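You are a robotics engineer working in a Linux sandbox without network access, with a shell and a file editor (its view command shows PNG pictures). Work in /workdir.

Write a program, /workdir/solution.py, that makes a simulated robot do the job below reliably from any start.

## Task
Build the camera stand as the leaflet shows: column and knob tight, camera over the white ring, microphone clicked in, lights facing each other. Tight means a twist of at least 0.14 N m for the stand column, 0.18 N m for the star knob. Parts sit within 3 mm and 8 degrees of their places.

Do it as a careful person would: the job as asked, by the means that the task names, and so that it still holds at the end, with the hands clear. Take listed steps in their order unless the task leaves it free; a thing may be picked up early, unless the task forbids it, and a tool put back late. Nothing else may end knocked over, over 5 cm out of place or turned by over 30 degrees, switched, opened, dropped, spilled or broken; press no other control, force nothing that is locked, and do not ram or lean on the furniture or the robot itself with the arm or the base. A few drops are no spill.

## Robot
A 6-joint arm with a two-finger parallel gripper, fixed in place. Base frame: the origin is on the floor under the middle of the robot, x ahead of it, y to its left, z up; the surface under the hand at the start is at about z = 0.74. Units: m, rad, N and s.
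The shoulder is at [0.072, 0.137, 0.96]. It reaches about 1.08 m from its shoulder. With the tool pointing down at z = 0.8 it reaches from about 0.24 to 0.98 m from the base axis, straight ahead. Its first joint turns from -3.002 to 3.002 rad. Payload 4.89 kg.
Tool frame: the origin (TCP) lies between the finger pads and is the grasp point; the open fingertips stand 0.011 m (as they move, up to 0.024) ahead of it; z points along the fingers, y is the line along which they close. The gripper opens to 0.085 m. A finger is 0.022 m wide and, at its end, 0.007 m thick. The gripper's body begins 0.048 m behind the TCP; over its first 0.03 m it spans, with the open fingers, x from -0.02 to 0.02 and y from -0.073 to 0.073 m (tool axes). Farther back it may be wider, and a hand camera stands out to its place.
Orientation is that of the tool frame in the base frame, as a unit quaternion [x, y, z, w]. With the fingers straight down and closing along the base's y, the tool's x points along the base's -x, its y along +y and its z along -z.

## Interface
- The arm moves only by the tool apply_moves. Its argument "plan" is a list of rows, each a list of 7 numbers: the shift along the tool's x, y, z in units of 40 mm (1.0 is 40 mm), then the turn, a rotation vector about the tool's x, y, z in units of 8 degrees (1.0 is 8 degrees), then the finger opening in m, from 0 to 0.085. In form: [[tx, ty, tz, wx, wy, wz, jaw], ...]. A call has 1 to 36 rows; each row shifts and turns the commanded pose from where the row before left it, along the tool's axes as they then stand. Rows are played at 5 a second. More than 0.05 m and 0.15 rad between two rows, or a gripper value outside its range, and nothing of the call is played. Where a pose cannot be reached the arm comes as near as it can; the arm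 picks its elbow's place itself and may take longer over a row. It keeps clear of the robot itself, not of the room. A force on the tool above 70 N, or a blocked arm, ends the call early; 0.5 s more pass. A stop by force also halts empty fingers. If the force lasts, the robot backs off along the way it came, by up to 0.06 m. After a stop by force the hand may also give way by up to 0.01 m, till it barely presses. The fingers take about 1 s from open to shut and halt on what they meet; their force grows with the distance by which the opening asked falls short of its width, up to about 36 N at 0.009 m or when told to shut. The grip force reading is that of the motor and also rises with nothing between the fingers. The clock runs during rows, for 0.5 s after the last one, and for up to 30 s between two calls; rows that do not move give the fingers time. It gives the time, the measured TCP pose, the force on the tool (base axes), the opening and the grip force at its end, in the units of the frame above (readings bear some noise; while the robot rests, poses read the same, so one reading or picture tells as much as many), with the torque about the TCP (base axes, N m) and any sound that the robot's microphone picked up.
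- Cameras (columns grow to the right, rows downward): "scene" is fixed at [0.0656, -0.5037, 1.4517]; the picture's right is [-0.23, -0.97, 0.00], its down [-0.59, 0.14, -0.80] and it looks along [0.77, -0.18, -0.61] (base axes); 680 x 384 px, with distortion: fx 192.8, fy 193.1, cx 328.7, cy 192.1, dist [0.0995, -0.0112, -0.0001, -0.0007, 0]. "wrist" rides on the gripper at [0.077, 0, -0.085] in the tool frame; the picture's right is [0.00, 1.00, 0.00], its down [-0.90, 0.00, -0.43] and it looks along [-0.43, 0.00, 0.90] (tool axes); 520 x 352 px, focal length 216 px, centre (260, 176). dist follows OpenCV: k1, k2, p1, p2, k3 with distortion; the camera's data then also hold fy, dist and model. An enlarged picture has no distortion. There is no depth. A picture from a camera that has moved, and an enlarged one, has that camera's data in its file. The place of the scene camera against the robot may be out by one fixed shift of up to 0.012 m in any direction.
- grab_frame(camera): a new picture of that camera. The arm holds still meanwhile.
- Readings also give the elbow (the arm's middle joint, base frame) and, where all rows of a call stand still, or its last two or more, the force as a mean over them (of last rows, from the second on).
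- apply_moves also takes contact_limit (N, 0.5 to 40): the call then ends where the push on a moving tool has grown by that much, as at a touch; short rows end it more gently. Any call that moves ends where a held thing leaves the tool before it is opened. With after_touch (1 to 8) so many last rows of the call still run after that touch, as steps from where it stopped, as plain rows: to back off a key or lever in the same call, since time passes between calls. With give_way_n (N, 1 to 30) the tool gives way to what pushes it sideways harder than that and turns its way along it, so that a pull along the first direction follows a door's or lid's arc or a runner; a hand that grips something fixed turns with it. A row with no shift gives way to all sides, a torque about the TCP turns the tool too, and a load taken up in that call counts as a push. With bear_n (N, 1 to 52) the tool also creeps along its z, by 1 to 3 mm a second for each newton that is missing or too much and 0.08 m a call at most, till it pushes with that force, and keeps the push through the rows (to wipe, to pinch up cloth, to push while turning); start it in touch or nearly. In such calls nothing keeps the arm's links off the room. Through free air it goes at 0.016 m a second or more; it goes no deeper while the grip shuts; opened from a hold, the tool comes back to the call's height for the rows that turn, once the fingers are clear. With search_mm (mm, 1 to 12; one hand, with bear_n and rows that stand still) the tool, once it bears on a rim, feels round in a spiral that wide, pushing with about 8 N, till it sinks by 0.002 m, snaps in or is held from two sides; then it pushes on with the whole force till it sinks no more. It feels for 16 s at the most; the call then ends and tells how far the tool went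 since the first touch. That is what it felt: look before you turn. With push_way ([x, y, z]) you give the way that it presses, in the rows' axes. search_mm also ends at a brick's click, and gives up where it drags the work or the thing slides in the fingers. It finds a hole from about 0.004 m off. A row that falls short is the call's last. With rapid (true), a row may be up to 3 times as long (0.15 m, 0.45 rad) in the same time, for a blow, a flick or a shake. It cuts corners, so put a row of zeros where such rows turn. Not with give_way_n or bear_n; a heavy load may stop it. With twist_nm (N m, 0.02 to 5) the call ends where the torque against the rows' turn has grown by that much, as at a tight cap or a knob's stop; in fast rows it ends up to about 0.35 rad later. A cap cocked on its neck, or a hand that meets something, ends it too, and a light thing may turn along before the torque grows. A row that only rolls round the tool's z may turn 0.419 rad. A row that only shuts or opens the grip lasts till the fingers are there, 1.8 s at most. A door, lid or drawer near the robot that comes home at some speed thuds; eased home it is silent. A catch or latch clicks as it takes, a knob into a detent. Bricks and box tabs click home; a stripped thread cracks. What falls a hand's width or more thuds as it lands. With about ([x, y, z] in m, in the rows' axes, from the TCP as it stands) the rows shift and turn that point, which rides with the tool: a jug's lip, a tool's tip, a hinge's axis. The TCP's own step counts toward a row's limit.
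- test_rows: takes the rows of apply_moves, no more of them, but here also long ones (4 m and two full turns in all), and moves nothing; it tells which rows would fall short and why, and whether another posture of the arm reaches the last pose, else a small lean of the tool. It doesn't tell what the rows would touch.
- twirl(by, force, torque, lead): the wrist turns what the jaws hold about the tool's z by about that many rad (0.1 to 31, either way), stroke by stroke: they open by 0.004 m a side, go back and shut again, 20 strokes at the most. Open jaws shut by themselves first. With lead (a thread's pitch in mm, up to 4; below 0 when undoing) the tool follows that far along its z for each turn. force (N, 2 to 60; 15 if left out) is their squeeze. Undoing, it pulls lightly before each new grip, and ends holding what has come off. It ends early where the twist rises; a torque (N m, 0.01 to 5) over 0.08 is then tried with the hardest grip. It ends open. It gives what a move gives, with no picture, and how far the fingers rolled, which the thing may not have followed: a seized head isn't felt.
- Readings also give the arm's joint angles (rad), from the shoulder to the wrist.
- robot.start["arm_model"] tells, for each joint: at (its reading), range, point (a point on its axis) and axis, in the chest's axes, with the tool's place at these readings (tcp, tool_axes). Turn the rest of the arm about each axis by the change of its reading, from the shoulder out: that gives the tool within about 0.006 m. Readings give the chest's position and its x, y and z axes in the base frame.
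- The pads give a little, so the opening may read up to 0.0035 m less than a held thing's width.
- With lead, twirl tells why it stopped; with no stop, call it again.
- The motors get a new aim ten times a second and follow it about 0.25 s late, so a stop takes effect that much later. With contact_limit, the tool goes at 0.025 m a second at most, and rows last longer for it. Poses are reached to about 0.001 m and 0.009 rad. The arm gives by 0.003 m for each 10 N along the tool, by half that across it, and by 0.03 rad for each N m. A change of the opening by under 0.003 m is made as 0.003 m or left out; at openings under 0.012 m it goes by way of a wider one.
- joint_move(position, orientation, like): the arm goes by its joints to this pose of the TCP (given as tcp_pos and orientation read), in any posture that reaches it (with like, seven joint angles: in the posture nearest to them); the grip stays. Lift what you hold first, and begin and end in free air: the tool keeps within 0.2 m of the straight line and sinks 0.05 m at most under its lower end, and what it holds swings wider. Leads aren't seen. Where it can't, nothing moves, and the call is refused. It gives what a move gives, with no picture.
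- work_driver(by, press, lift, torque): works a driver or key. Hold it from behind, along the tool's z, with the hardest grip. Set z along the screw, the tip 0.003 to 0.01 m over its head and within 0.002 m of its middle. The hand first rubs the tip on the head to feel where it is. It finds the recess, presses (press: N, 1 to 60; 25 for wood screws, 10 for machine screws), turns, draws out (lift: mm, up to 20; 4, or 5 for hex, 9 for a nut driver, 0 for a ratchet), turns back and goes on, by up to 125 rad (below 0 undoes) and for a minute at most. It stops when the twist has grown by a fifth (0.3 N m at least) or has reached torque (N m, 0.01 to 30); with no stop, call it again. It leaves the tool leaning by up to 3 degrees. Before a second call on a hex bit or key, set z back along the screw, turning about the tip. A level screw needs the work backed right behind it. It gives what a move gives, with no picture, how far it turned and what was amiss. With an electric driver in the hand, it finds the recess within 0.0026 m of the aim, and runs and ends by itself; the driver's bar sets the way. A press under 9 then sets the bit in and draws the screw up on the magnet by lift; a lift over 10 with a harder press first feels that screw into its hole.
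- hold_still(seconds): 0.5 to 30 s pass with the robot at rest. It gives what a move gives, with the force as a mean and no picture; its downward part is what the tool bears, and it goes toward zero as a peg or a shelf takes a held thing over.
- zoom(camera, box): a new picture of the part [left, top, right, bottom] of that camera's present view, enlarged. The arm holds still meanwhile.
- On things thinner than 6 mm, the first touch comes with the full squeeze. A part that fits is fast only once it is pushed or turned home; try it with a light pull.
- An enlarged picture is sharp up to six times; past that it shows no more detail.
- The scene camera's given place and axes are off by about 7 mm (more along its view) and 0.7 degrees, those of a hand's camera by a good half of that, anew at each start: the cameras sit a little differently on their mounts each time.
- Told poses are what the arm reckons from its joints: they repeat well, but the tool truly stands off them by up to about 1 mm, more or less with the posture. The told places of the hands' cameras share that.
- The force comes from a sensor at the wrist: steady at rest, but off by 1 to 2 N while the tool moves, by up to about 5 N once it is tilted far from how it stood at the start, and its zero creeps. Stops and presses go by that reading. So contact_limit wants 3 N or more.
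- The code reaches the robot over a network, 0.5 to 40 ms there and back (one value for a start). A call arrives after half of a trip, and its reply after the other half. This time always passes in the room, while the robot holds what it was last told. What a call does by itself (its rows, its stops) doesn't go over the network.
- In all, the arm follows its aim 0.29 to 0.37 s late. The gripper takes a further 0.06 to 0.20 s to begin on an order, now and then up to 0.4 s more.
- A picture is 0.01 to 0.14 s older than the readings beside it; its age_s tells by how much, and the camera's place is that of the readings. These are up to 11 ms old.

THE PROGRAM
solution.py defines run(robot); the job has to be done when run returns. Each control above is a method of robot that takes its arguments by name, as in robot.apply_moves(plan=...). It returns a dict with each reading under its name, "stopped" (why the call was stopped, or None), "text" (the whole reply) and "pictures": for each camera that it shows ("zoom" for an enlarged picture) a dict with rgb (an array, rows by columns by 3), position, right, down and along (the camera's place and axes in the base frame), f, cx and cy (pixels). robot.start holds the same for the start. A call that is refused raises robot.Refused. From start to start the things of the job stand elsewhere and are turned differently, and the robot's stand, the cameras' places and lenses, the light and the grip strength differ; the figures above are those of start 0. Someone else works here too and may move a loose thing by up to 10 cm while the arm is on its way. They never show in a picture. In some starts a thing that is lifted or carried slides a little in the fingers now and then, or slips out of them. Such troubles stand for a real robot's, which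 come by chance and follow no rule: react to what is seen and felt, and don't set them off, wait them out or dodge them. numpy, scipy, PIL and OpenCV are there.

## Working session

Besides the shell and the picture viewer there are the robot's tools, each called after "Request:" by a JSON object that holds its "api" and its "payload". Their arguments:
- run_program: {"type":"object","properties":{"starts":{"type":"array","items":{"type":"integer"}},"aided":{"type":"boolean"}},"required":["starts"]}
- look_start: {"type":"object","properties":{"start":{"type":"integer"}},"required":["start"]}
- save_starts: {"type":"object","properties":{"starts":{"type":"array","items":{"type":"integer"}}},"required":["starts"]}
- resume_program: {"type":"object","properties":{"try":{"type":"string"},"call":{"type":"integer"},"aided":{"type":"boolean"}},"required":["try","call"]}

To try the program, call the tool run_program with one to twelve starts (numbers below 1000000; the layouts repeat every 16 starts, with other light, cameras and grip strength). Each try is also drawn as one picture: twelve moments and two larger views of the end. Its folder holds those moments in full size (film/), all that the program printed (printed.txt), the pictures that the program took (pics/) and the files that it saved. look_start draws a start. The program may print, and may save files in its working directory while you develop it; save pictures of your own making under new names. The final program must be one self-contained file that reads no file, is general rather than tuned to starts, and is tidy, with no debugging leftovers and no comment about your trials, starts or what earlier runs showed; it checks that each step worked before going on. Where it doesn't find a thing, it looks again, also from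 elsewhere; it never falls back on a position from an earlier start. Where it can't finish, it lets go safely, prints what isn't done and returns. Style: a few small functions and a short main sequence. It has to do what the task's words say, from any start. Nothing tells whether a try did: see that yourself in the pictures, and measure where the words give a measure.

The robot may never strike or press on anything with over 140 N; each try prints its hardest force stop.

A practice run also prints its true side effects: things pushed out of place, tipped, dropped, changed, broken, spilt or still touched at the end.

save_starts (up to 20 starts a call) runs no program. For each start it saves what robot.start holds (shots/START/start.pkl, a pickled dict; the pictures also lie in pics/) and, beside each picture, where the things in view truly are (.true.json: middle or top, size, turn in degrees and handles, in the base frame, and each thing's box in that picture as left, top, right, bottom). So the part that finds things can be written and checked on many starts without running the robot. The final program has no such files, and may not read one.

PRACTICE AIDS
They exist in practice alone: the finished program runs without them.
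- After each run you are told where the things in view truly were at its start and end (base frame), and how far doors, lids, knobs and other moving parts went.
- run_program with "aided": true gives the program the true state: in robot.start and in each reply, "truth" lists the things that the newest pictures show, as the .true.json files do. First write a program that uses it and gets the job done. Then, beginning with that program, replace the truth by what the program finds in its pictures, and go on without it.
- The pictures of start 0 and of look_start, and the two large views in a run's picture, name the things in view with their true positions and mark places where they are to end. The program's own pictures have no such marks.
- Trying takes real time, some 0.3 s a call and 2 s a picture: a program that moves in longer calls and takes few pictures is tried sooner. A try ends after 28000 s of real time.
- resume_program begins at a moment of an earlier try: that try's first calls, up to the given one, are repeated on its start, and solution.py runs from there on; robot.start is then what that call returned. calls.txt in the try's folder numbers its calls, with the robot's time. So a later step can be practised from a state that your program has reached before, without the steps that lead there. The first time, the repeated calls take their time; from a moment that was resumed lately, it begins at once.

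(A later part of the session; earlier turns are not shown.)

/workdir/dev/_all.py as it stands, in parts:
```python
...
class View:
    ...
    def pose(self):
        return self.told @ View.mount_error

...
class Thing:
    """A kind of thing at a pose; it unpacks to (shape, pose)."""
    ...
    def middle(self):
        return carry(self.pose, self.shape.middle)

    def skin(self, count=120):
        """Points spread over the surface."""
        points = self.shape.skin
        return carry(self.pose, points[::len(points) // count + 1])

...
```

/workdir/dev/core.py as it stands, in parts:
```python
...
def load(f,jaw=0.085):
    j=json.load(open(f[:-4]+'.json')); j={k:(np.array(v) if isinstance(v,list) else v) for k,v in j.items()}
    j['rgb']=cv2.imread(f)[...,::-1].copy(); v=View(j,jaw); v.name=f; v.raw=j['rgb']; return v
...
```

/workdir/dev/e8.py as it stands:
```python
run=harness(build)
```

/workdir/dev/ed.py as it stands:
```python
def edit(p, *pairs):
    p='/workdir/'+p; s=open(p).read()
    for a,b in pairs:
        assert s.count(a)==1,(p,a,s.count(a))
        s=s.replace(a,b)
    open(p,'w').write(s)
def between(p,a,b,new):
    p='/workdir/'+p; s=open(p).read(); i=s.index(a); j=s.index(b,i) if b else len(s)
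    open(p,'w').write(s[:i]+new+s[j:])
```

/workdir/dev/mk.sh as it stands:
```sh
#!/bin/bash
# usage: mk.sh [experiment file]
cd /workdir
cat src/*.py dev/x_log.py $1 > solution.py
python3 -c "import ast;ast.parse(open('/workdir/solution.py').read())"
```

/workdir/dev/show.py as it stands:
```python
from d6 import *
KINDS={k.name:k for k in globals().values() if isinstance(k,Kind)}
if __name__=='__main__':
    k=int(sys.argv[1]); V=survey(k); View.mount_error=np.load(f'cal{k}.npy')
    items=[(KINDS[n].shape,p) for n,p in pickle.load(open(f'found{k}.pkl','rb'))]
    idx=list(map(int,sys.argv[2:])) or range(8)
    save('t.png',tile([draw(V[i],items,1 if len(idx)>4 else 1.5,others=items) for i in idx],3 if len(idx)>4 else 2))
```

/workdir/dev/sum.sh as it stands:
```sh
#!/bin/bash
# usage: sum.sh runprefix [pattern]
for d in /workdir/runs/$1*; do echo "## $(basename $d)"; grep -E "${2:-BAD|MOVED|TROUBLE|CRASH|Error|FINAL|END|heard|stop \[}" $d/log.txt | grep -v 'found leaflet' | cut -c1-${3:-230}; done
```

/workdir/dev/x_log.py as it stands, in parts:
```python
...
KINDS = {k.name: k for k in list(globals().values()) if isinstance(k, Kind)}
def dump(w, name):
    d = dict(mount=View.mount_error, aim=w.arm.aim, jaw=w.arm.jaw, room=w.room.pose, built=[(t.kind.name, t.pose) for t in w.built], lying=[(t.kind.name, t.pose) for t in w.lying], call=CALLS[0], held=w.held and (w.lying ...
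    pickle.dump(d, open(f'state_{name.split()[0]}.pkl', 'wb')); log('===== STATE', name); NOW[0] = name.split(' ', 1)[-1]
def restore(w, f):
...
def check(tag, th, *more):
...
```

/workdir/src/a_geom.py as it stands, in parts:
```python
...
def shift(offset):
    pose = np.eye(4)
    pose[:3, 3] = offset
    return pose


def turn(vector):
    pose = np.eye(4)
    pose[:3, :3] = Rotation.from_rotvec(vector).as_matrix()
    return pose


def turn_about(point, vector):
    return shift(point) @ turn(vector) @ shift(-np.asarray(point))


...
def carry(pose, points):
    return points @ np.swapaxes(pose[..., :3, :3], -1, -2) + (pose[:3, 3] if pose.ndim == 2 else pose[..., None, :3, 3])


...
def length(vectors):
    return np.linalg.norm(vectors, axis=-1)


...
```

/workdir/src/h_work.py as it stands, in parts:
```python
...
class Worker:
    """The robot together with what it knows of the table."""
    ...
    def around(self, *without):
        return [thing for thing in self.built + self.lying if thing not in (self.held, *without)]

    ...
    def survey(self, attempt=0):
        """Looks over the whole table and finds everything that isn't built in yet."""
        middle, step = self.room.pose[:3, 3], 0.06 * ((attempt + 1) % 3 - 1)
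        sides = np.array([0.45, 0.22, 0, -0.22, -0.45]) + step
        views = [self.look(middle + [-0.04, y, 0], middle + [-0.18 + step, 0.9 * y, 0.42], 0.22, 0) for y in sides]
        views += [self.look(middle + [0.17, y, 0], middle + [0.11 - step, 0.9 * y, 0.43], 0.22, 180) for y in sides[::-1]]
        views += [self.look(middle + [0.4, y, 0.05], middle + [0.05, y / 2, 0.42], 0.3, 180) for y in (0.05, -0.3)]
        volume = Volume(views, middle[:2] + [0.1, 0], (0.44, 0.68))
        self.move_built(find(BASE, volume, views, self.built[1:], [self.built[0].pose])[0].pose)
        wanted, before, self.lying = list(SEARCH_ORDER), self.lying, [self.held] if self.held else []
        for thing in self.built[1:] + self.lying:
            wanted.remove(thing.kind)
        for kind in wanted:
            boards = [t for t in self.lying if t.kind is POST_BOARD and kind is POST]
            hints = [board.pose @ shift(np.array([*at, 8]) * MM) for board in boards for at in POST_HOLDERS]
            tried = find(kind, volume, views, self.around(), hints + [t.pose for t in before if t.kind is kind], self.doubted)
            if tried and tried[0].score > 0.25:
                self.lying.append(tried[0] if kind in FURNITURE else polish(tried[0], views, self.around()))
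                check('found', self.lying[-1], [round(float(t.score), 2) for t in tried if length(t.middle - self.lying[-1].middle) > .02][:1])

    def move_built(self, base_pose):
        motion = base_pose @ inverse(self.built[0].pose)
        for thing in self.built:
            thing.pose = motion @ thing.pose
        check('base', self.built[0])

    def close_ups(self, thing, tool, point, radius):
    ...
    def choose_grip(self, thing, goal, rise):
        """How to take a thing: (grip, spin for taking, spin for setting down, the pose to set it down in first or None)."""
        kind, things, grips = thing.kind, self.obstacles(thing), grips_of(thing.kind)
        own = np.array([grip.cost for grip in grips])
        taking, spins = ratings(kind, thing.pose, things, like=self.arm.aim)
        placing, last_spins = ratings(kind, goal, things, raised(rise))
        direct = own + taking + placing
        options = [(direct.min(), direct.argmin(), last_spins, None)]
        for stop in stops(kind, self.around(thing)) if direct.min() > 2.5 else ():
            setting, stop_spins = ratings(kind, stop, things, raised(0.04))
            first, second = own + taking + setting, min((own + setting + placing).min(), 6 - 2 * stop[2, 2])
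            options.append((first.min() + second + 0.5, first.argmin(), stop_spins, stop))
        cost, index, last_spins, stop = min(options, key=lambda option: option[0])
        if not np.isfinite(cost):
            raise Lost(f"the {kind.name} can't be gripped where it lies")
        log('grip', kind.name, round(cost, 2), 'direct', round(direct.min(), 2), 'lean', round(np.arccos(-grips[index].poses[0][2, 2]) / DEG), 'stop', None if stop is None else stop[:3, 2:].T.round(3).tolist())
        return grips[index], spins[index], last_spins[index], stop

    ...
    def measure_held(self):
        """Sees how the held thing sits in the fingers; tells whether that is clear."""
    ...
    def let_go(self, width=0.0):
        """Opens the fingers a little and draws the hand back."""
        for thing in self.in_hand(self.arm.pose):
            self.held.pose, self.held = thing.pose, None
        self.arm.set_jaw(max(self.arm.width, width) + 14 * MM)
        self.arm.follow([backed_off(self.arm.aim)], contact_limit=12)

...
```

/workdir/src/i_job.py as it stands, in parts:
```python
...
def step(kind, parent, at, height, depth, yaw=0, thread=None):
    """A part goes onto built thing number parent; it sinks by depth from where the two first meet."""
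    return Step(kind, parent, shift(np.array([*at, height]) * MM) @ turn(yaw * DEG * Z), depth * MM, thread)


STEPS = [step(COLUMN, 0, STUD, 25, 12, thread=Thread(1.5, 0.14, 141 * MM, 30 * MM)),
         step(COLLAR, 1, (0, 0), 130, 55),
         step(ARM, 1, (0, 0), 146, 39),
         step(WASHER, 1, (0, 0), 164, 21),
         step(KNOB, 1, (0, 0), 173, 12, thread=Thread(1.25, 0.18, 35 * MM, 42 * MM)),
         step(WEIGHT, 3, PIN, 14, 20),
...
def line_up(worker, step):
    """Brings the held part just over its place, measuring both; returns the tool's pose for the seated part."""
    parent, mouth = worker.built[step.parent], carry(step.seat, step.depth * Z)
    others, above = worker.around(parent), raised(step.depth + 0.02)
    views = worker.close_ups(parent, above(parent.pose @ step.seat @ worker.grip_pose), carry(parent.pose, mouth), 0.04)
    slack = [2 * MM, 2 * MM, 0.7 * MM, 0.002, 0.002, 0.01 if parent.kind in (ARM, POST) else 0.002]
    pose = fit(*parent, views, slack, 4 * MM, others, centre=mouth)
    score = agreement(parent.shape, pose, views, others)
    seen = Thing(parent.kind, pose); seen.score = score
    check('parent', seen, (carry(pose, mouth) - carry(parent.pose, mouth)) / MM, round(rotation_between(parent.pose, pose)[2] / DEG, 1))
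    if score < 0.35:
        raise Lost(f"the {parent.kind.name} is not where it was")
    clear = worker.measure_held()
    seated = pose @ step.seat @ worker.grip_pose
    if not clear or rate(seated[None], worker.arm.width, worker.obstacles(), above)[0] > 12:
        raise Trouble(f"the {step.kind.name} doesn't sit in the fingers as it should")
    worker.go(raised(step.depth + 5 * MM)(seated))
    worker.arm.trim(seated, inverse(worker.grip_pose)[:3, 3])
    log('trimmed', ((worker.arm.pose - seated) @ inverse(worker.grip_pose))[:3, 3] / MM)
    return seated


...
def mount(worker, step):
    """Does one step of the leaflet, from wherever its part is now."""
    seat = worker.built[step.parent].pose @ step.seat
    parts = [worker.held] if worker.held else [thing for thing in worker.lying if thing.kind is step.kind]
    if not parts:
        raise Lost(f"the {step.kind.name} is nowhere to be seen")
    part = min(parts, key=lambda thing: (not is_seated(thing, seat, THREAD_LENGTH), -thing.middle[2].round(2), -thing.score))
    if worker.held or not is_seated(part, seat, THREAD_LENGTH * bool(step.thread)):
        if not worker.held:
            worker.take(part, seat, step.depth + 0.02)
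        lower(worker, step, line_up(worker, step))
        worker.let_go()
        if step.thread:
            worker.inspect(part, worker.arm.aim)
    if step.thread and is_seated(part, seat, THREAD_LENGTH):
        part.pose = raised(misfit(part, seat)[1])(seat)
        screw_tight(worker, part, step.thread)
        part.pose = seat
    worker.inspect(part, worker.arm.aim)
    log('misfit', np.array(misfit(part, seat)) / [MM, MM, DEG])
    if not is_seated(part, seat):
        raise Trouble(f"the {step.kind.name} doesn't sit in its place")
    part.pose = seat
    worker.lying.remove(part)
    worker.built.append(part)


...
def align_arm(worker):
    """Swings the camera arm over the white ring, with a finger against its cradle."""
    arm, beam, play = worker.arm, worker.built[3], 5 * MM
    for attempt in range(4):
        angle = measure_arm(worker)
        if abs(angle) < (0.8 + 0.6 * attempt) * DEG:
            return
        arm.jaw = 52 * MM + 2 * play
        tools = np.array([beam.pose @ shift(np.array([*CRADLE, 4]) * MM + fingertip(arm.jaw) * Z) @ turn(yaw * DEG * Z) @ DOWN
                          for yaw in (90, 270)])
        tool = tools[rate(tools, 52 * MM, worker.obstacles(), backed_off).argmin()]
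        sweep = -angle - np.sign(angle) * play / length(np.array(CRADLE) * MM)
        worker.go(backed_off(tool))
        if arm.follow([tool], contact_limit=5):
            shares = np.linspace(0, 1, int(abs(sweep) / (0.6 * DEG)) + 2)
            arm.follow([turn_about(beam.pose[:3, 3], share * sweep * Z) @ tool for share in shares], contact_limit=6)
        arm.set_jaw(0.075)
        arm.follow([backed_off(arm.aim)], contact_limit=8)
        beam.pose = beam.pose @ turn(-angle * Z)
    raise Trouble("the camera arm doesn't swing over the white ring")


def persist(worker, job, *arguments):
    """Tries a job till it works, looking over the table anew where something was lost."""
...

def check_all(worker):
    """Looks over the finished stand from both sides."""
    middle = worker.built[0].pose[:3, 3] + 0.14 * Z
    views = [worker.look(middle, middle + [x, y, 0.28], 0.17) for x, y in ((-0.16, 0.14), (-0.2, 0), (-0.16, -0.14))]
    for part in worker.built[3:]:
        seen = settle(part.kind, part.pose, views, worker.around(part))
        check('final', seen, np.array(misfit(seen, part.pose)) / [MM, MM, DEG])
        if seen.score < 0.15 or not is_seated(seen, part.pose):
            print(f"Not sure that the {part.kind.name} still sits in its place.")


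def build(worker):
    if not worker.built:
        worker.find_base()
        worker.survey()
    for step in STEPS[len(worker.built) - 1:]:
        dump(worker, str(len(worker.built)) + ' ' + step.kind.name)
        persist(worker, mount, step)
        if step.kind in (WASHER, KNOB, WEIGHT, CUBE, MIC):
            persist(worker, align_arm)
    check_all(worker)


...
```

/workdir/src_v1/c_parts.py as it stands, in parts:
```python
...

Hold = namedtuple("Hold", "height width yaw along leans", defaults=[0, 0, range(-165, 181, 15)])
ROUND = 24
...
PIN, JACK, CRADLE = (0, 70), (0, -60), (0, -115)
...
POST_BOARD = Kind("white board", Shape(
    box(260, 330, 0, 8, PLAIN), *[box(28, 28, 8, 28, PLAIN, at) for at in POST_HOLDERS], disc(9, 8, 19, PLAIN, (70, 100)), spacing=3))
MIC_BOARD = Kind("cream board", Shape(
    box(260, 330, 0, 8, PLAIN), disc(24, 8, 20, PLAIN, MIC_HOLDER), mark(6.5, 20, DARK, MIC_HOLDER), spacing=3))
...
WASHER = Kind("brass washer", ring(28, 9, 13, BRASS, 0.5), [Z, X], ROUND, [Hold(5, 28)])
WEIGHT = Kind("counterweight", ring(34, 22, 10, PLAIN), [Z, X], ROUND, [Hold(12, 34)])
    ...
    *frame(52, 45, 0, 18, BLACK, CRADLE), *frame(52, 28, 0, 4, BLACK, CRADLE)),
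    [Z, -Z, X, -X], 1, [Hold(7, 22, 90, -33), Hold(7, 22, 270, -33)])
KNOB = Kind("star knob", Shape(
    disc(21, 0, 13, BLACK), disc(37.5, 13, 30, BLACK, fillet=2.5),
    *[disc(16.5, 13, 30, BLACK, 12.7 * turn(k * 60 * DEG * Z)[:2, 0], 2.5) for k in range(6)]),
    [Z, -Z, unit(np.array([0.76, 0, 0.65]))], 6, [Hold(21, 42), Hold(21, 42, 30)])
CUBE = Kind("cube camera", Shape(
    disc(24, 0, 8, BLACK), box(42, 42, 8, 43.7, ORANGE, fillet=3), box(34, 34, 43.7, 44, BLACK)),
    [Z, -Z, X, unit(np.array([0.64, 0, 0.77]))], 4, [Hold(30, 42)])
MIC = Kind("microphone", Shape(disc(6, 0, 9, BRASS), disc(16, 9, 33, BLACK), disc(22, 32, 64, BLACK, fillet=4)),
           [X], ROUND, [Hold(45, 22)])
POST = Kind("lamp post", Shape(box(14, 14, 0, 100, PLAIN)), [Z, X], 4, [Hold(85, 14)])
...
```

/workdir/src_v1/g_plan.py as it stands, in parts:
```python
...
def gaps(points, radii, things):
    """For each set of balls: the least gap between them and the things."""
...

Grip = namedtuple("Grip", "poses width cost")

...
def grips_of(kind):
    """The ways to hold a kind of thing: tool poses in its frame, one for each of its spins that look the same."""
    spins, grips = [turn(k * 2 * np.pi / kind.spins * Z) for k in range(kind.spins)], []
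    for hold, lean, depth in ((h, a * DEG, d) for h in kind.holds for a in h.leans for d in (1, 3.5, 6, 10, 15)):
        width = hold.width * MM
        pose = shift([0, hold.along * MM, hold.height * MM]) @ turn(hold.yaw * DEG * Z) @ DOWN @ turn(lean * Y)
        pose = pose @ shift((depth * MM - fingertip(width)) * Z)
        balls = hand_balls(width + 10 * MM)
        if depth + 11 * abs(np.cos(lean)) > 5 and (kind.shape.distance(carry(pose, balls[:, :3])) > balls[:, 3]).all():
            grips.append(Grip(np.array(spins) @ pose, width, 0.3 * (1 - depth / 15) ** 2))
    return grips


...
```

View /workdir/runs/023_start22/film.png

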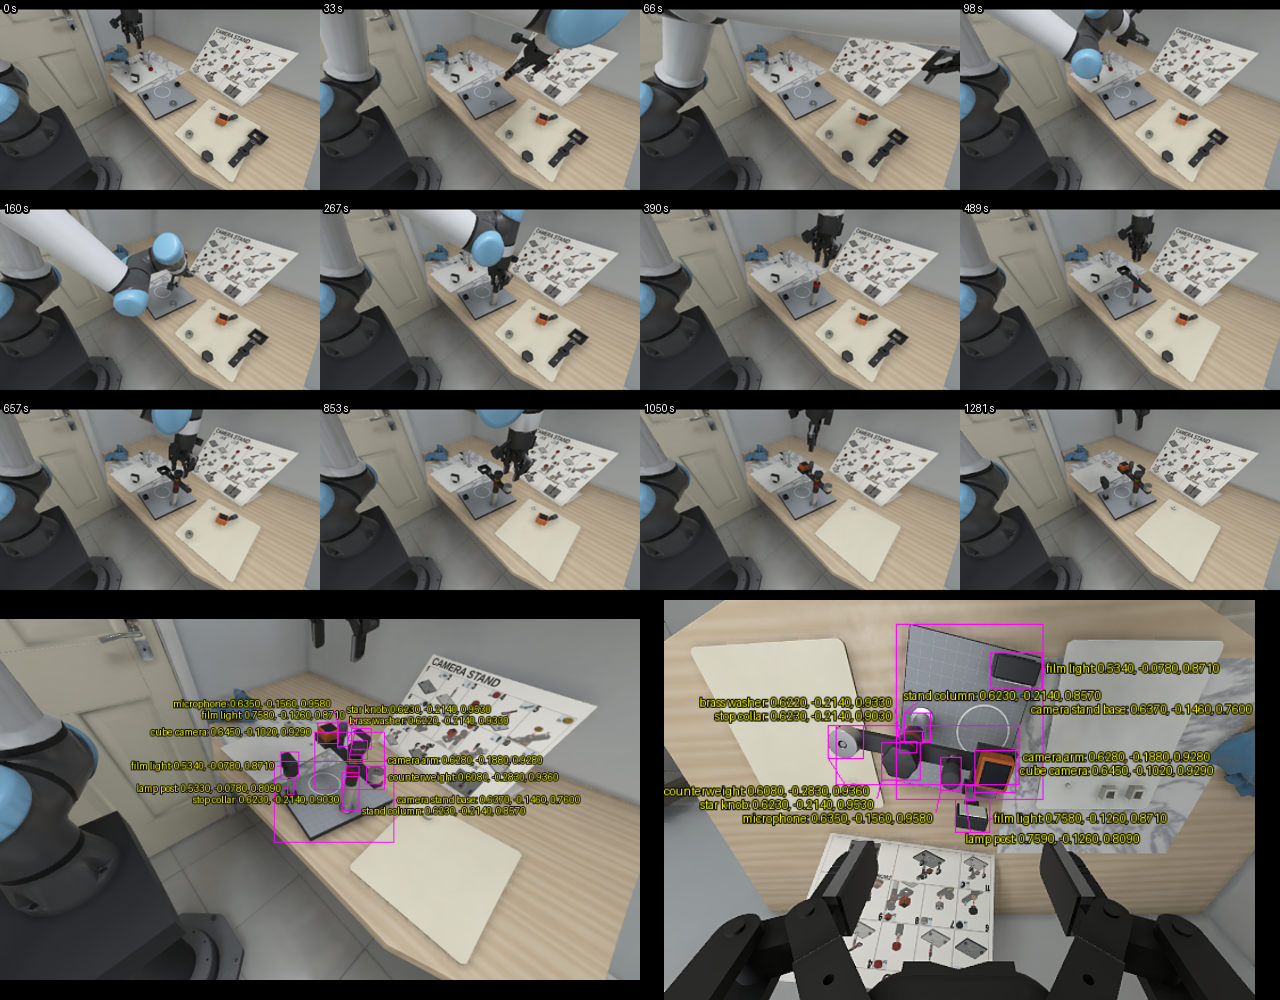

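```bash
cd /workdir; dev/sum.sh 023_start[12][682] 'trimmed|lowered|searched|pull|tight|arm yaw|misfit|STATE' 110 | sed -E 's/\[[0-9]+ [0-9]+s\] //; s/===== STATE/\n/; s/ +/ /g' | tr '\n' ' ' | sed 's/  \([0-9]\+ [a-z]\)/\n\1/g' | cut -c1-420; dev/sum.sh 023 '\] final'
```

```text
## 023_start16 
1 stand column trimmed [ 0.2 -0. 17.7] lowered [ 0. -0.9 6.3] [-0.4 0.6 -1. ] tight? True -0.22999999999999998 0.0294 misfit [0.723 0.091 0.446] 
2 stop collar trimmed [-0.1 -0.4 59.8] lowered [ 0.679 -0.552 -0.304] [ 0.3 -1.5 6.5] misfit [1.192 0.506 0. ] 
3 camera arm trimmed [-0.3 0.1 44.5] lowered [0.289 0.259 0.936] [-1.3 -0.1 2.1] misfit [1. 1.4 2.9] 
4 brass washer trimmed [ 0.3 -0. 26.4] lowered [ 0.286 -0.117 0.271] [ 1.1 -1.9 8. ] misfit [1.315 1.274 0. ] arm yaw camera arm 0.79 err [-0.4 0.3 -0.3] tilt 3v3 yaw -0.3 -0.23 
5 star knob trimmed [-0.3 -0. 17.2] lowered [ 0.2 -1. 7.7] [ 1.7 -2.6 1.1] tight? True -0.02 0.0406 misfit [1.025 0.016 0. ] arm yaw camera arm 0.82 err [-0.7 1.1 -0. ] tilt 1v0 yaw -0.5 -2.39 arm yaw camera arm 0.78 err [-0.7 0.4 -0. ] tilt 1v0 yaw 0.2 -0.7 
6 counterweight trimmed [-0.1 -0.2 25. ] lowered [ 1.127 -0.682 0.045] [ 3. -0.2 6.4] misfit [ 1.084 -0.009 0. ] arm yaw camera arm 0.82 err [-0.6 0.3 -0. ] tilt 1v0 yaw 0.3 -0.69 
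7 cube camera trimmed [ 0.1 0.2 26.8] lowered [ 0.23 -0.357 0.464] [-1.3 -0. 8. ] misfit [0.54 0.571 0.726] arm yaw camera arm 0.83 err [-0.8 0.3 -0.1] tilt 1v0 yaw 0.2 -0.75 
8 microphone trimmed [ 0.4 -0. 13.6] lowered [-0.385 -0.238 1.202] [-3.2 5.5 7.2] misfit [1.448 0.126 0. ] arm yaw camera arm 0.82 err [-0.8 0.1 0.1] tilt 0v0 yaw 0.1 -0.85 arm yaw camera arm 0.82 err [-0.6 0.3 0.2] tilt 1v0 yaw 0.2 -0.74 
9 lamp post trimmed [-0.4 -0.1 27.3] lowered [-0.236 -0.308 -0.416] [ 0.1 -0.7 1.5] misfit [0.42 0.591 1.358] 
10 lamp post trimmed [-0. -0.5 27.5] lowered [ 0.175 -1.138 0.386] [-1.3 -0.6 9.2] misfit [0.684 0.35 0.937] 
11 film light trimmed [-0.1 -0.2 19.9] lowered [ 0.7 -0.2 -2. ] [ 0.3 -0.6 4.6] misfit [ 0.45 -0.231 0.216] 
12 film light trimmed [-0. -0.4 20. ] lowered [ 0.759 -0.166 -0.631] [-0.2 -0.8 6.2] misfit [ 0.931 -0.537 0.137] ## 023_start18 
1 stand column trimmed [ 0.2 0.3 16.9] lowered [-0.1 0.4 7. ] [3.1 1.3 0.1] tight? True -0.26 0.0299 misfit [ 0.789 -0.078 0. ] 
2 stop collar trimmed [ 0.4 -0.1 59.8] lowered [-0.65 0.315 0.026] [-2.4 1.3 8.1] misfit [ 1.403 -0.27 0. ] 
3 camera arm trimmed [ 0.2 -0.2 44.2] lowered [-0.4 0. 22.4] [-1. 0.5 -1.6] searched [-0.488 0.413 0.213] [-0.8 -0.4 4.5] misfit [1. 0.6 3.2] 
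4 brass washer trimmed [ 0.3 -0.4 26.6] lowered [ 0.509 -0.037 -0.641] [-1.6 1.8 8.1] misfit [1.15 1.366 0. ] arm yaw camera arm 0.76 err [-0. -0.2 -0.6] tilt 3v3 yaw 0.6 0.58 
5 star knob trimmed [ 0.3 0. 17. ] lowered [-0.3 0.6 6.2] [-0.4 0.3 0.6] tight? True -0.10999999999999999 0.0403 misfit [ 0.962 -0.285 0. ] arm yaw camera arm 0.8 err [-0.1 -0.7 -0.1] tilt 0v0 yaw 0.3 -0.69 
6 counterweight trimmed [-0.1 0.3 25. ] lowered [ 0.615 0.265 -0.428] [2.3 1.2 4.8] misfit [ 1.8 -0.2 0. ] arm yaw camera arm 0.79 err [-0. -0.7 -0.1] tilt 0v0 yaw 0.4 -0.66 
7 cube camera trimmed [-0.1 0.3 27.2] lowered [-0.028 -0.066 0.516] [0.7 0.5 0.5] misfit [1.294 0.564 0.102] arm yaw camera arm 0.81 err [-0.1 -0.8 -0.2] tilt 1v0 yaw 0.4 -0.68 
8 microphone trimmed [-0. 0.8 13.5] lowered [-0. 1.6 6. ] [ 4.1 3.1 -1.4] searched [-0.427 0.952 -0.039] [4.3 2.9 5.6] misfit [2. 0.3 0. ] arm yaw camera arm 0.81 err [-0.3 -0.4 -0.3] tilt 0v0 yaw 0.3 -0.69 
9 lamp post trimmed [-0.2 0.2 27.6] lowered [ 0.072 -0.2 -1.138] [-0.1 0.7 0.1] misfit [ 1.495 -0.039 0.057] 
10 lamp post trimmed [ 0.4 0.2 27.6] lowered [-0.2 -0.1 20.8] [-0.9 0.5 -0.1] searched [ 0.282 -0.102 1.062] [-0.4 1.1 3.5] misfit [0.739 0.281 0.059] 
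11 film light trimmed [ 0. -0.6 19.7] lowered [ 0.727 -0.798 -0.203] [-0.1 0.5 0.8] misfit [ 1.477 -0.034 0.308] 
12 film light trimmed [-0.3 0.3 19.5] lowered [ 0.879 -0.638 -1.058] [-0.9 0.6 6.3] misfit [0.798 0.075 0.142] ## 023_start22 
1 stand column trimmed [ 0.4 0.1 16.8] lowered [0.9 0.5 5.7] [-0.8 0.7 -2. ] tight? True -0.24 0.0296 misfit [ 2. -1.2 0. ] 
2 stop collar trimmed [-0. -0.1 60. ] lowered [-0.292 0.39 -0.093] [-0.6 3.7 8.2] misfit [ 2.3 -0.4 0. ] 
3 camera arm trimmed [-0.2 -0.2 43.9] lowered [ 0.9 0.2 22.5] [0. 0.9 0.1] searched [ 0.9 1.8 -1. ] [ 0.4 -0.1 4. ] misfit [2.5 0.8 3. ] 
4 brass washer trimmed [ 0. 0.4 26.2] lowered [-0.519 0.686 0.529] [-0.3 0.2 0.1] misfit [2.4 0.5 0. ] arm yaw camera arm 0.71 err [-0.9 -1.1 -0.4] tilt 3v3 yaw 0.6 0.9 arm yaw camera arm 0.78 err [-0.2 -1.2 -0.5] tilt 3v3 yaw 0.6 -0.12 
5 star knob trimmed [-0.5 -0. 16.7] lowered [0.5 1. 5.6] [-0.4 -0.3 0.1] tight? True -0.25 0.041 misfit [ 2.1 -0.8 0. ] arm yaw camera arm 0.76 err [-0.3 -0.9 -0.2] tilt 1v0 yaw -0.2 -0.85 arm yaw camera arm 0.79 err [-0.2 -0.9 -0.2] tilt 1v0 yaw 0.2 -0.47 
6 counterweight trimmed [ 0.2 0.1 25.2] lowered [ 0.778 0.235 -1.368] [1.7 2.4 5. ] misfit [ 3.6 -0.5 0. ] arm yaw camera arm 0.73 err [-0.2 -0.8 -0.1] tilt 1v0 yaw 0.7 -0.97 arm yaw camera arm 0.78 err [-0.4 -0.9 -0.1] tilt 1v0 yaw 0.5 -0.15 
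7 cube camera trimmed [-0.4 -0.2 27.4] lowered [0.118 0.238 0.52 ] [ 0. -0.4 1. ] misfit [2.7 0.6 0.7] arm yaw camera arm 0.69 err [-0.6 -0.7 -0.1] tilt 1v0 yaw 0.5 -0.23 
8 microphone trimmed [ 0.5 0.1 13.8] lowered [0.4 0. 1.6] [ 0.1 -0.7 2.4] misfit [ 1.7 -0.6 0. ] arm yaw camera arm 0.69 err [-0.5 -0.7 -0.2] tilt 1v0 yaw 0.4 -0.33 
9 lamp post trimmed [ 0.1 -0.5 26.5] lowered [-0.1 0.5 1.6] [-0.4 0.6 0.4] misfit [1.436 1.004 0.323] 
10 lamp post trimmed [-0.4 0.2 27.5] lowered [0.61 0.146 0.142] [-1.6 0.6 8.1] misfit [2.3 0.1 0.2] 
11 film light trimmed [-0.3 0.4 20. ] lowered [ 0.512 0.075 -1.086] [-0.8 -0.2 4.3] misfit [ 0.735 -0.58 0.084] 
12 film light trimmed [-0.6 -0.2 21. ] lowered [-0.1 0. -2.8] [0.1 0.3 2.6] misfit [ 2.9 -0.4 0.1] 
## 023_start16
[550 1331s] final camera arm 0.66 err [-0.9  0.   0.7] tilt 0v0 yaw -0.0 [1.313 0.776 0.432]
[550 1331s] final brass washer 0.45 err [0.3 0.1 0.6] tilt 2v0 [1.4 0.1 2.5]
[550 1331s] final star knob 0.51 err [-1.3  0.1 -0.3] tilt 4v0 [ 2.7 -0.2  4.2]
[550 1331s] final counterweight 0.6 err [-0.1 -0.3 -0.4] tilt 3v0 [ 2.2 -0.4  2.9]
[550 1331s] final cube camera 0.64 err [-0.8  0.7  0.5] tilt 1v0 yaw 0.1 [0.854 0.462 0.975]
[550 1331s] final microphone 0.51 err [ 0.2  1.1 -0.2] tilt 2v0 [ 1.9 -0.2  2.4]
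[550 1331s] final lamp post 0.5 err [-0.9  0.9 -0.5] tilt 2v0 yaw -3.1 [1.4 0.  3.5]
[550 1331s] final lamp post 0.47 err [-0.1  2.3 -0.5] tilt 3v0 yaw -3.3 [2.1 0.  4.6]
[550 1331s] final film light 0.6 err [-0.2  0.8 -1.3] tilt 1v0 yaw -0.1 [ 0.9 -1.8  1.1]
[550 1331s] final film light 0.63 err [ 0.1  1.4 -0.5] tilt 1v0 yaw -0.0 [ 1.177 -0.969  1.04 ]
## 023_start18
[515 1196s] final camera arm 0.74 err [-0.1 -0.6  0.2] tilt 1v0 yaw 0.2 [0.896 0.312 0.633]
[515 1196s] final brass washer 0.45 err [ 0.6 -0.5  0.4] tilt 4v0 [ 1.2 -0.1  4.4]
[515 1196s] final star knob 0.48 err [-0.7  0.  -0.7] tilt 0v0 [ 0.843 -0.672  0.487]
[515 1196s] final counterweight 0.63 err [ 0.4  0.1 -0.1] tilt 2v0 [ 1.  -0.1  1.6]
[515 1196s] final cube camera 0.74 err [-0.1 -0.6  0.3] tilt 1v0 yaw -0.1 [1.417 0.328 0.698]
[515 1196s] final microphone 0.57 err [ 0.8  0.  -0.4] tilt 2v0 [ 1.9 -0.4  1.7]
[515 1196s] final lamp post 0.61 err [ 0.7 -0.8 -0.5] tilt 1v0 yaw -1.4 [1.4 0.  1.9]
[515 1196s] final lamp post 0.47 err [ 1.4  0.5 -0.5] tilt 1v0 yaw -1.4 [ 1.  -0.   1.9]
[515 1196s] final film light 0.68 err [ 1.1 -1.9 -0.7] tilt 1v0 yaw -0.2 [ 2.2 -1.2  1. ]
[515 1196s] final film light 0.68 err [-0.1 -0.2 -0.4] tilt 0v0 yaw 0.4 [ 1.04  -0.928  0.637]
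## 023_start20
## 023_start22
[552 1273s] final camera arm 0.51 err [-1.5 -0.8  1.1] tilt 1v0 yaw -0.8 [3.5 1.6 1.6]
[552 1273s] final brass washer 0.4 err [-1.1 -1.8  0.3] tilt 3v0 [ 2.8 -0.2  3.2]
[552 1273s] final star knob 0.42 err [-1.  -2.6 -2.6] tilt 9v0 BAD [ 4.6 -2.4  8.7]
[552 1273s] final counterweight 0.61 err [-1.8 -1.4 -1.5] tilt 0v0 [ 3.6 -1.5  0.3]
[552 1273s] final cube camera 0.5 err [-0.7 -2.  -0.6] tilt 3v0 yaw 0.6 [ 4.2 -0.6  2.7]
[552 1273s] final microphone 0.44 err [-0.9 -1.2 -0.5] tilt 2v0 [ 1.3 -0.5  2. ]
[552 1273s] final lamp post 0.35 err [-0.7 -1.2 -0.5] tilt 1v0 yaw 3.1 [2.4 0.  2.7]
[552 1273s] final lamp post 0.37 err [ 1.8  2.8 -0.5] tilt 9v0 yaw 7.7 BAD [ 7.7  0.7 11.5]
[552 1273s] final film light 0.4 err [-0.8 -1.  -0.9] tilt 1v0 yaw -0.6 [ 1.078 -1.423  0.968]
[552 1273s] final film light 0.5 err [ 0.1 -2.4 -1. ] tilt 2v0 yaw -2.1 [ 4.3 -1.5  2.6]
```

```bash
cd /workdir; cat dev/p1.py; ls dev/found*.pkl | wc -l; grep -h "grip " runs/023*/log.txt | cut -c1-120 | sed -E 's/\[[0-9]+ [0-9]+s\] //' | awk 'NR%2==0' | head -50
```

```text
from show import *
class R: pass
def log(*a): print(*a)
import core; core.log=log
for k in map(int,sys.argv[1:]):
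    r=R(); r.start=pickle.load(open(f'/workdir/shots/{k}/start.pkl','rb')); w=Worker(r)
    T=[Thing(KINDS[n],p) for n,p in pickle.load(open(f'found{k}.pkl','rb'))]
    w.built=T[:1]; w.lying=T[1:] if length(T[-1].middle[:2]-T[0].middle[:2]-[.38,-.15])<.15 else T[1:-1]; w.room.pose=shift(T[0].pose[:3,3]); B=T[0].pose
    at=lambda *p: B@shift(np.array(p)*MM)
    for kind,goal,rise,up in ((COLUMN,at(0,70,23),.03,1),(COLLAR,at(0,70,153),.07,0),(ARM,at(0,70,169),.05,0),(WASHER,at(0,70,185),.04,0),(KNOB,at(0,70,194),.03,1),(WEIGHT,at(0,140,181),.04,0),(CUBE,at(0,-45,165),.04,0),(MIC,at(0,10,182),.03,0),
          (POST,at(115,-45,18),.04,0),(POST,at(-115,-45,18),.04,0),(LIGHT,at(115,-45,104)@turn(-np.pi/2*Z),.03,0),(LIGHT,at(-115,-45,104)@turn(np.pi/2*Z),.03,0)):
        th=[t for t in w.lying if t.kind is kind][0]; t0=time.time()
        try:
            for i in range(3):
                g,s,s2,stop=w.choose_grip(th,goal,rise,up)
                if stop is None: break
                th.pose=stop
        except Trouble as e: print('   TROUBLE',e)
        th.pose=goal; w.lying.remove(th); w.built.append(th)
        if time.time()-t0>3: print('   time',round(time.time()-t0,1))
16
grip stand column 1.57 direct 1.57 lean 45 stop None
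grip stop collar 0.29 direct 0.29 lean 0 stop None
grip camera arm 1.45 direct 1.45 lean 30 stop None
grip brass washer 0.52 direct 0.52 lean 0 stop None
grip star knob 0.09 direct 0.09 lean 0 stop None
grip counterweight 0.18 direct 0.18 lean 0 stop None
grip cube camera 0.3 direct 0.3 lean 0 stop None
grip microphone 2.23 direct 2.23 lean 75 stop None
grip lamp post 0.0 direct 0.0 lean 0 stop None
grip lamp post 0.0 direct 0.0 lean 0 stop None
grip film light 0.03 direct 0.03 lean 0 stop None
grip film light 0.02 direct 0.02 lean 0 stop None
grip stand column 2.07 direct 2.07 lean 45 stop None
grip stop collar 0.28 direct 0.28 lean 0 stop None
grip camera arm 0.31 direct 0.31 lean 0 stop None
grip brass washer 0.84 direct 0.84 lean 15 stop None
grip star knob 0.04 direct 0.04 lean 0 stop None
grip counterweight 0.3 direct 0.3 lean 15 stop None
grip cube camera 0.32 direct 0.32 lean 0 stop None
grip microphone 2.93 direct 3.19 lean 105 stop [[1.0, -0.0, 0.0], [0.571, -0.415, 0.758]]
grip microphone 2.56 direct 2.56 lean 75 stop None
grip lamp post 0.03 direct 0.03 lean 0 stop None
grip lamp post 0.0 direct 0.0 lean 0 stop None
grip film light 0.09 direct 0.09 lean 0 stop None
grip film light 0.05 direct 0.05 lean 0 stop None
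grip stand column 1.48 direct 1.48 lean 45 stop None
grip stop collar 0.28 direct 0.28 lean 0 stop None
grip stand column 1.68 direct 1.68 lean 45 stop None
grip stop collar 0.37 direct 0.37 lean 0 stop None
grip camera arm 0.42 direct 0.42 lean 0 stop None
grip brass washer 0.94 direct 0.94 lean 0 stop None
grip star knob 0.08 direct 0.08 lean 0 stop None
grip counterweight 0.2 direct 0.2 lean 0 stop None
grip cube camera 0.31 direct 0.31 lean 0 stop None
grip microphone 2.95 direct inf lean 105 stop [[0.707, 0.707, 0.0], [0.58, 0.211, 0.758]]
grip microphone 1.77 direct 1.77 lean 45 stop None
grip lamp post 0.03 direct 0.03 lean 0 stop None
grip lamp post 0.06 direct 0.06 lean 0 stop None
grip film light 0.12 direct 0.12 lean 0 stop None
grip film light 0.05 direct 0.05 lean 0 stop None
```

```bash
cd /workdir/dev; python3 - <<'E'
from ed import *
edit('src/b_shape.py',('''Hold = namedtuple("Hold", "height width yaw along leans", defaults=[0, 0, range(-165, 181, 15)])''' , '''Hold = namedtuple("Hold", "height width yaw along leans firm", defaults=[0, 0, range(-165, 181, 15), True])''')) if 'Hold = namedtuple' in open('/workdir/src/b_shape.py').read() else edit('src/c_parts.py',('''Hold = namedtuple("Hold", "height width yaw along leans", defaults=[0, 0, range(-165, 181, 15)])''' , '''Hold = namedtuple("Hold", "height width yaw along leans firm", defaults=[0, 0, range(-165, 181, 15), True])'''))
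edit('src/c_parts.py',('''1, [Hold(7, 22, 90, -33), Hold(7, 22, 270, -33)])''','''1,
    [Hold(7, 22, 90, -33), Hold(7, 22, 270, -33), *[Hold(20, 16, yaw, JACK[1], range(-45, 46, 15), False) for yaw in range(0, 360, 45)]])'''))
edit('src/g_plan.py',('"poses width cost"','"poses width cost firm"'),('0.3 * (1 - depth / 15) ** 2))','0.3 * (1 - depth / 15) ** 2, hold.firm))'))
edit('src/h_work.py',('''        direct = own + taking + placing
''','''        placing += [0 if grip.firm else 4 for grip in grips]
        direct = own + taking + placing
'''))
between('src/i_job.py','def check_all','def build','')
edit('src/i_job.py',('''        if step.kind in (WASHER, KNOB, WEIGHT, CUBE, MIC):
            persist(worker, align_arm)
    check_all(worker)
''','''        if step.kind in (WASHER, KNOB, MIC) or step is STEPS[-1]:
            persist(worker, align_arm)
'''),
('(0.8 + 0.6 * attempt)','(1 + 0.6 * attempt)'),
('''    clear = worker.measure_held()
''','''    worker.move_built(shift((carry(pose, mouth) - carry(parent.pose, mouth)) * [1, 1, 0]) @ worker.built[0].pose)
    clear = worker.measure_held()
'''),
('''        worker.let_go()
        if step.thread:
''','''        worker.let_go()
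        seat = worker.built[step.parent].pose @ step.seat
        if step.thread:
'''))
edit('src/h_work.py',("        check('base', self.built[0])\n",""),("        wanted, before, self.lying","        check('base', self.built[0])\n        wanted, before, self.lying"))
E
cat > p2.py <<'E'
from core import *
class R: pass
OUT=[]
def log(*a): OUT.append(a)
import core; core.log=log
jit=float(sys.argv[1]); rng=np.random.default_rng(int(sys.argv[2]))
for k in map(int,sys.argv[3:]):
    r=R(); r.start=pickle.load(open(f'/workdir/shots/{k}/start.pkl','rb')); w=Worker(r)
    T=[Thing(KINDS[n],p) for n,p in pickle.load(open(f'found{k}.pkl','rb'))]
    w.built=T[:1]; w.lying=T[1:] if length(T[-1].middle[:2]-T[0].middle[:2]-[.38,-.15])<.15 else T[1:-1]; w.room.pose=shift(T[0].pose[:3,3]); line=f'{k}:'
    for st in STEPS:
        kind=st.kind; goal=w.built[st.parent].pose@st.seat
        th=max([t for t in w.lying if t.kind is kind],key=lambda t:t.middle[2].round(2)); t0=time.time()
        for _ in range(30 if jit and kind is not POST else 0):
            p=shift(jit*turn(rng.uniform(0,7)*Z)[:3,0])@turn_about(th.middle,rng.uniform(-3,3)*Z)@th.pose
            if gaps(Thing(kind,p).skin()+.001*Z,np.zeros(len(th.skin())),[t for t in w.around(th) if t.kind not in (POST_BOARD,MIC_BOARD)])>.012: th.pose=p; break
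        line+=' '+kind.name.split()[-1][:4]; at=th.middle
        try:
            for i in range(4):
                g,s,s2,stop=w.choose_grip(th,goal,st.depth+.02); c=OUT[-1][2]
                if c>1.5 or i or stop is not None: line+=f'({c:.1f}'+('>' if stop is not None else '')+')'
                if stop is None: break
                th.pose=stop
            else: line+='LOOP'
        except Trouble as e: line+=f'TROUBLE{at.round(2)}'
        th.pose=goal; w.lying.remove(th); w.built.append(th)
        if time.time()-t0>10: line+=f't{time.time()-t0:.0f}'
    print(line,flush=True)
E
(python3 p2.py 0 0 0 1 2 3 4 5 6 7 > /tmp/a.txt &  python3 p2.py 0 0 8 9 10 11 12 13 14 15 >/tmp/b.txt; wait; cat /tmp/a.txt /tmp/b.txt)
```

```text
0: colu(1.7) coll arm wash knob coun came micr(2.3) post post ligh ligh
1: coluTROUBLE[0.58 0.17 0.75] coll arm wash knob coun came micr(1.9) post post ligh ligh
2: colu(2.4) coll arm wash knob coun came micr(3.0>)(1.9) post post ligh ligh
3: colu(1.9) coll arm wash knob coun came micr(7.2>)(1.9) post post ligh ligh
4: colu(1.6) coll arm(1.2>)(0.4) wash knob coun came micr(3.3>)(1.8) post post ligh ligh(2.6>)(1.8)
5: colu(1.6) coll arm wash knob coun came micr(2.9>)(1.9) post post ligh ligh
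6: colu(1.7) coll arm wash knob coun came micr(2.9>)(1.8) post post ligh ligh
7: colu(1.5) coll arm wash knob coun came micr(2.2) post post ligh ligh
8: colu(1.7) coll arm wash knob coun came micr(3.1>)(1.8) post post ligh ligh
9: colu(7.3>)(1.6) coll arm wash knob coun came micr(2.2) post post ligh ligh(2.5>)(1.7)
10: colu(1.7) coll arm(1.9>)(0.4) wash knob coun came micr(2.8>)(1.9) post post ligh ligh
11: colu(2.2) coll arm(1.3>)(0.3) wash knob coun came micr(1.8) post post ligh ligh(2.0>)(1.6)
12: colu(1.7) coll arm wash knob coun came micr(4.2>)(1.8) post post ligh ligh(6.7>)(2.2>)(0.0)
13: colu(2.2) coll arm wash knob coun came micr(1.8) post post ligh ligh
14: colu(1.6) coll arm wash knob coun came micr(6.6>)(1.9) post post ligh ligh(2.6>)(0.1)
15: colu(2.3) coll arm wash(4.5) knob coun came micr(1.8) post post ligh ligh
```

```bash
cd /workdir; dev/mk.sh dev/e8.py; cd dev; (nohup python3 p2.py 0.1 1 0 2 3 4 5 6 7 8 9 10 11 12 13 14 15 > /tmp/a.txt 2>&1 &)
```

```text
(no output)
```

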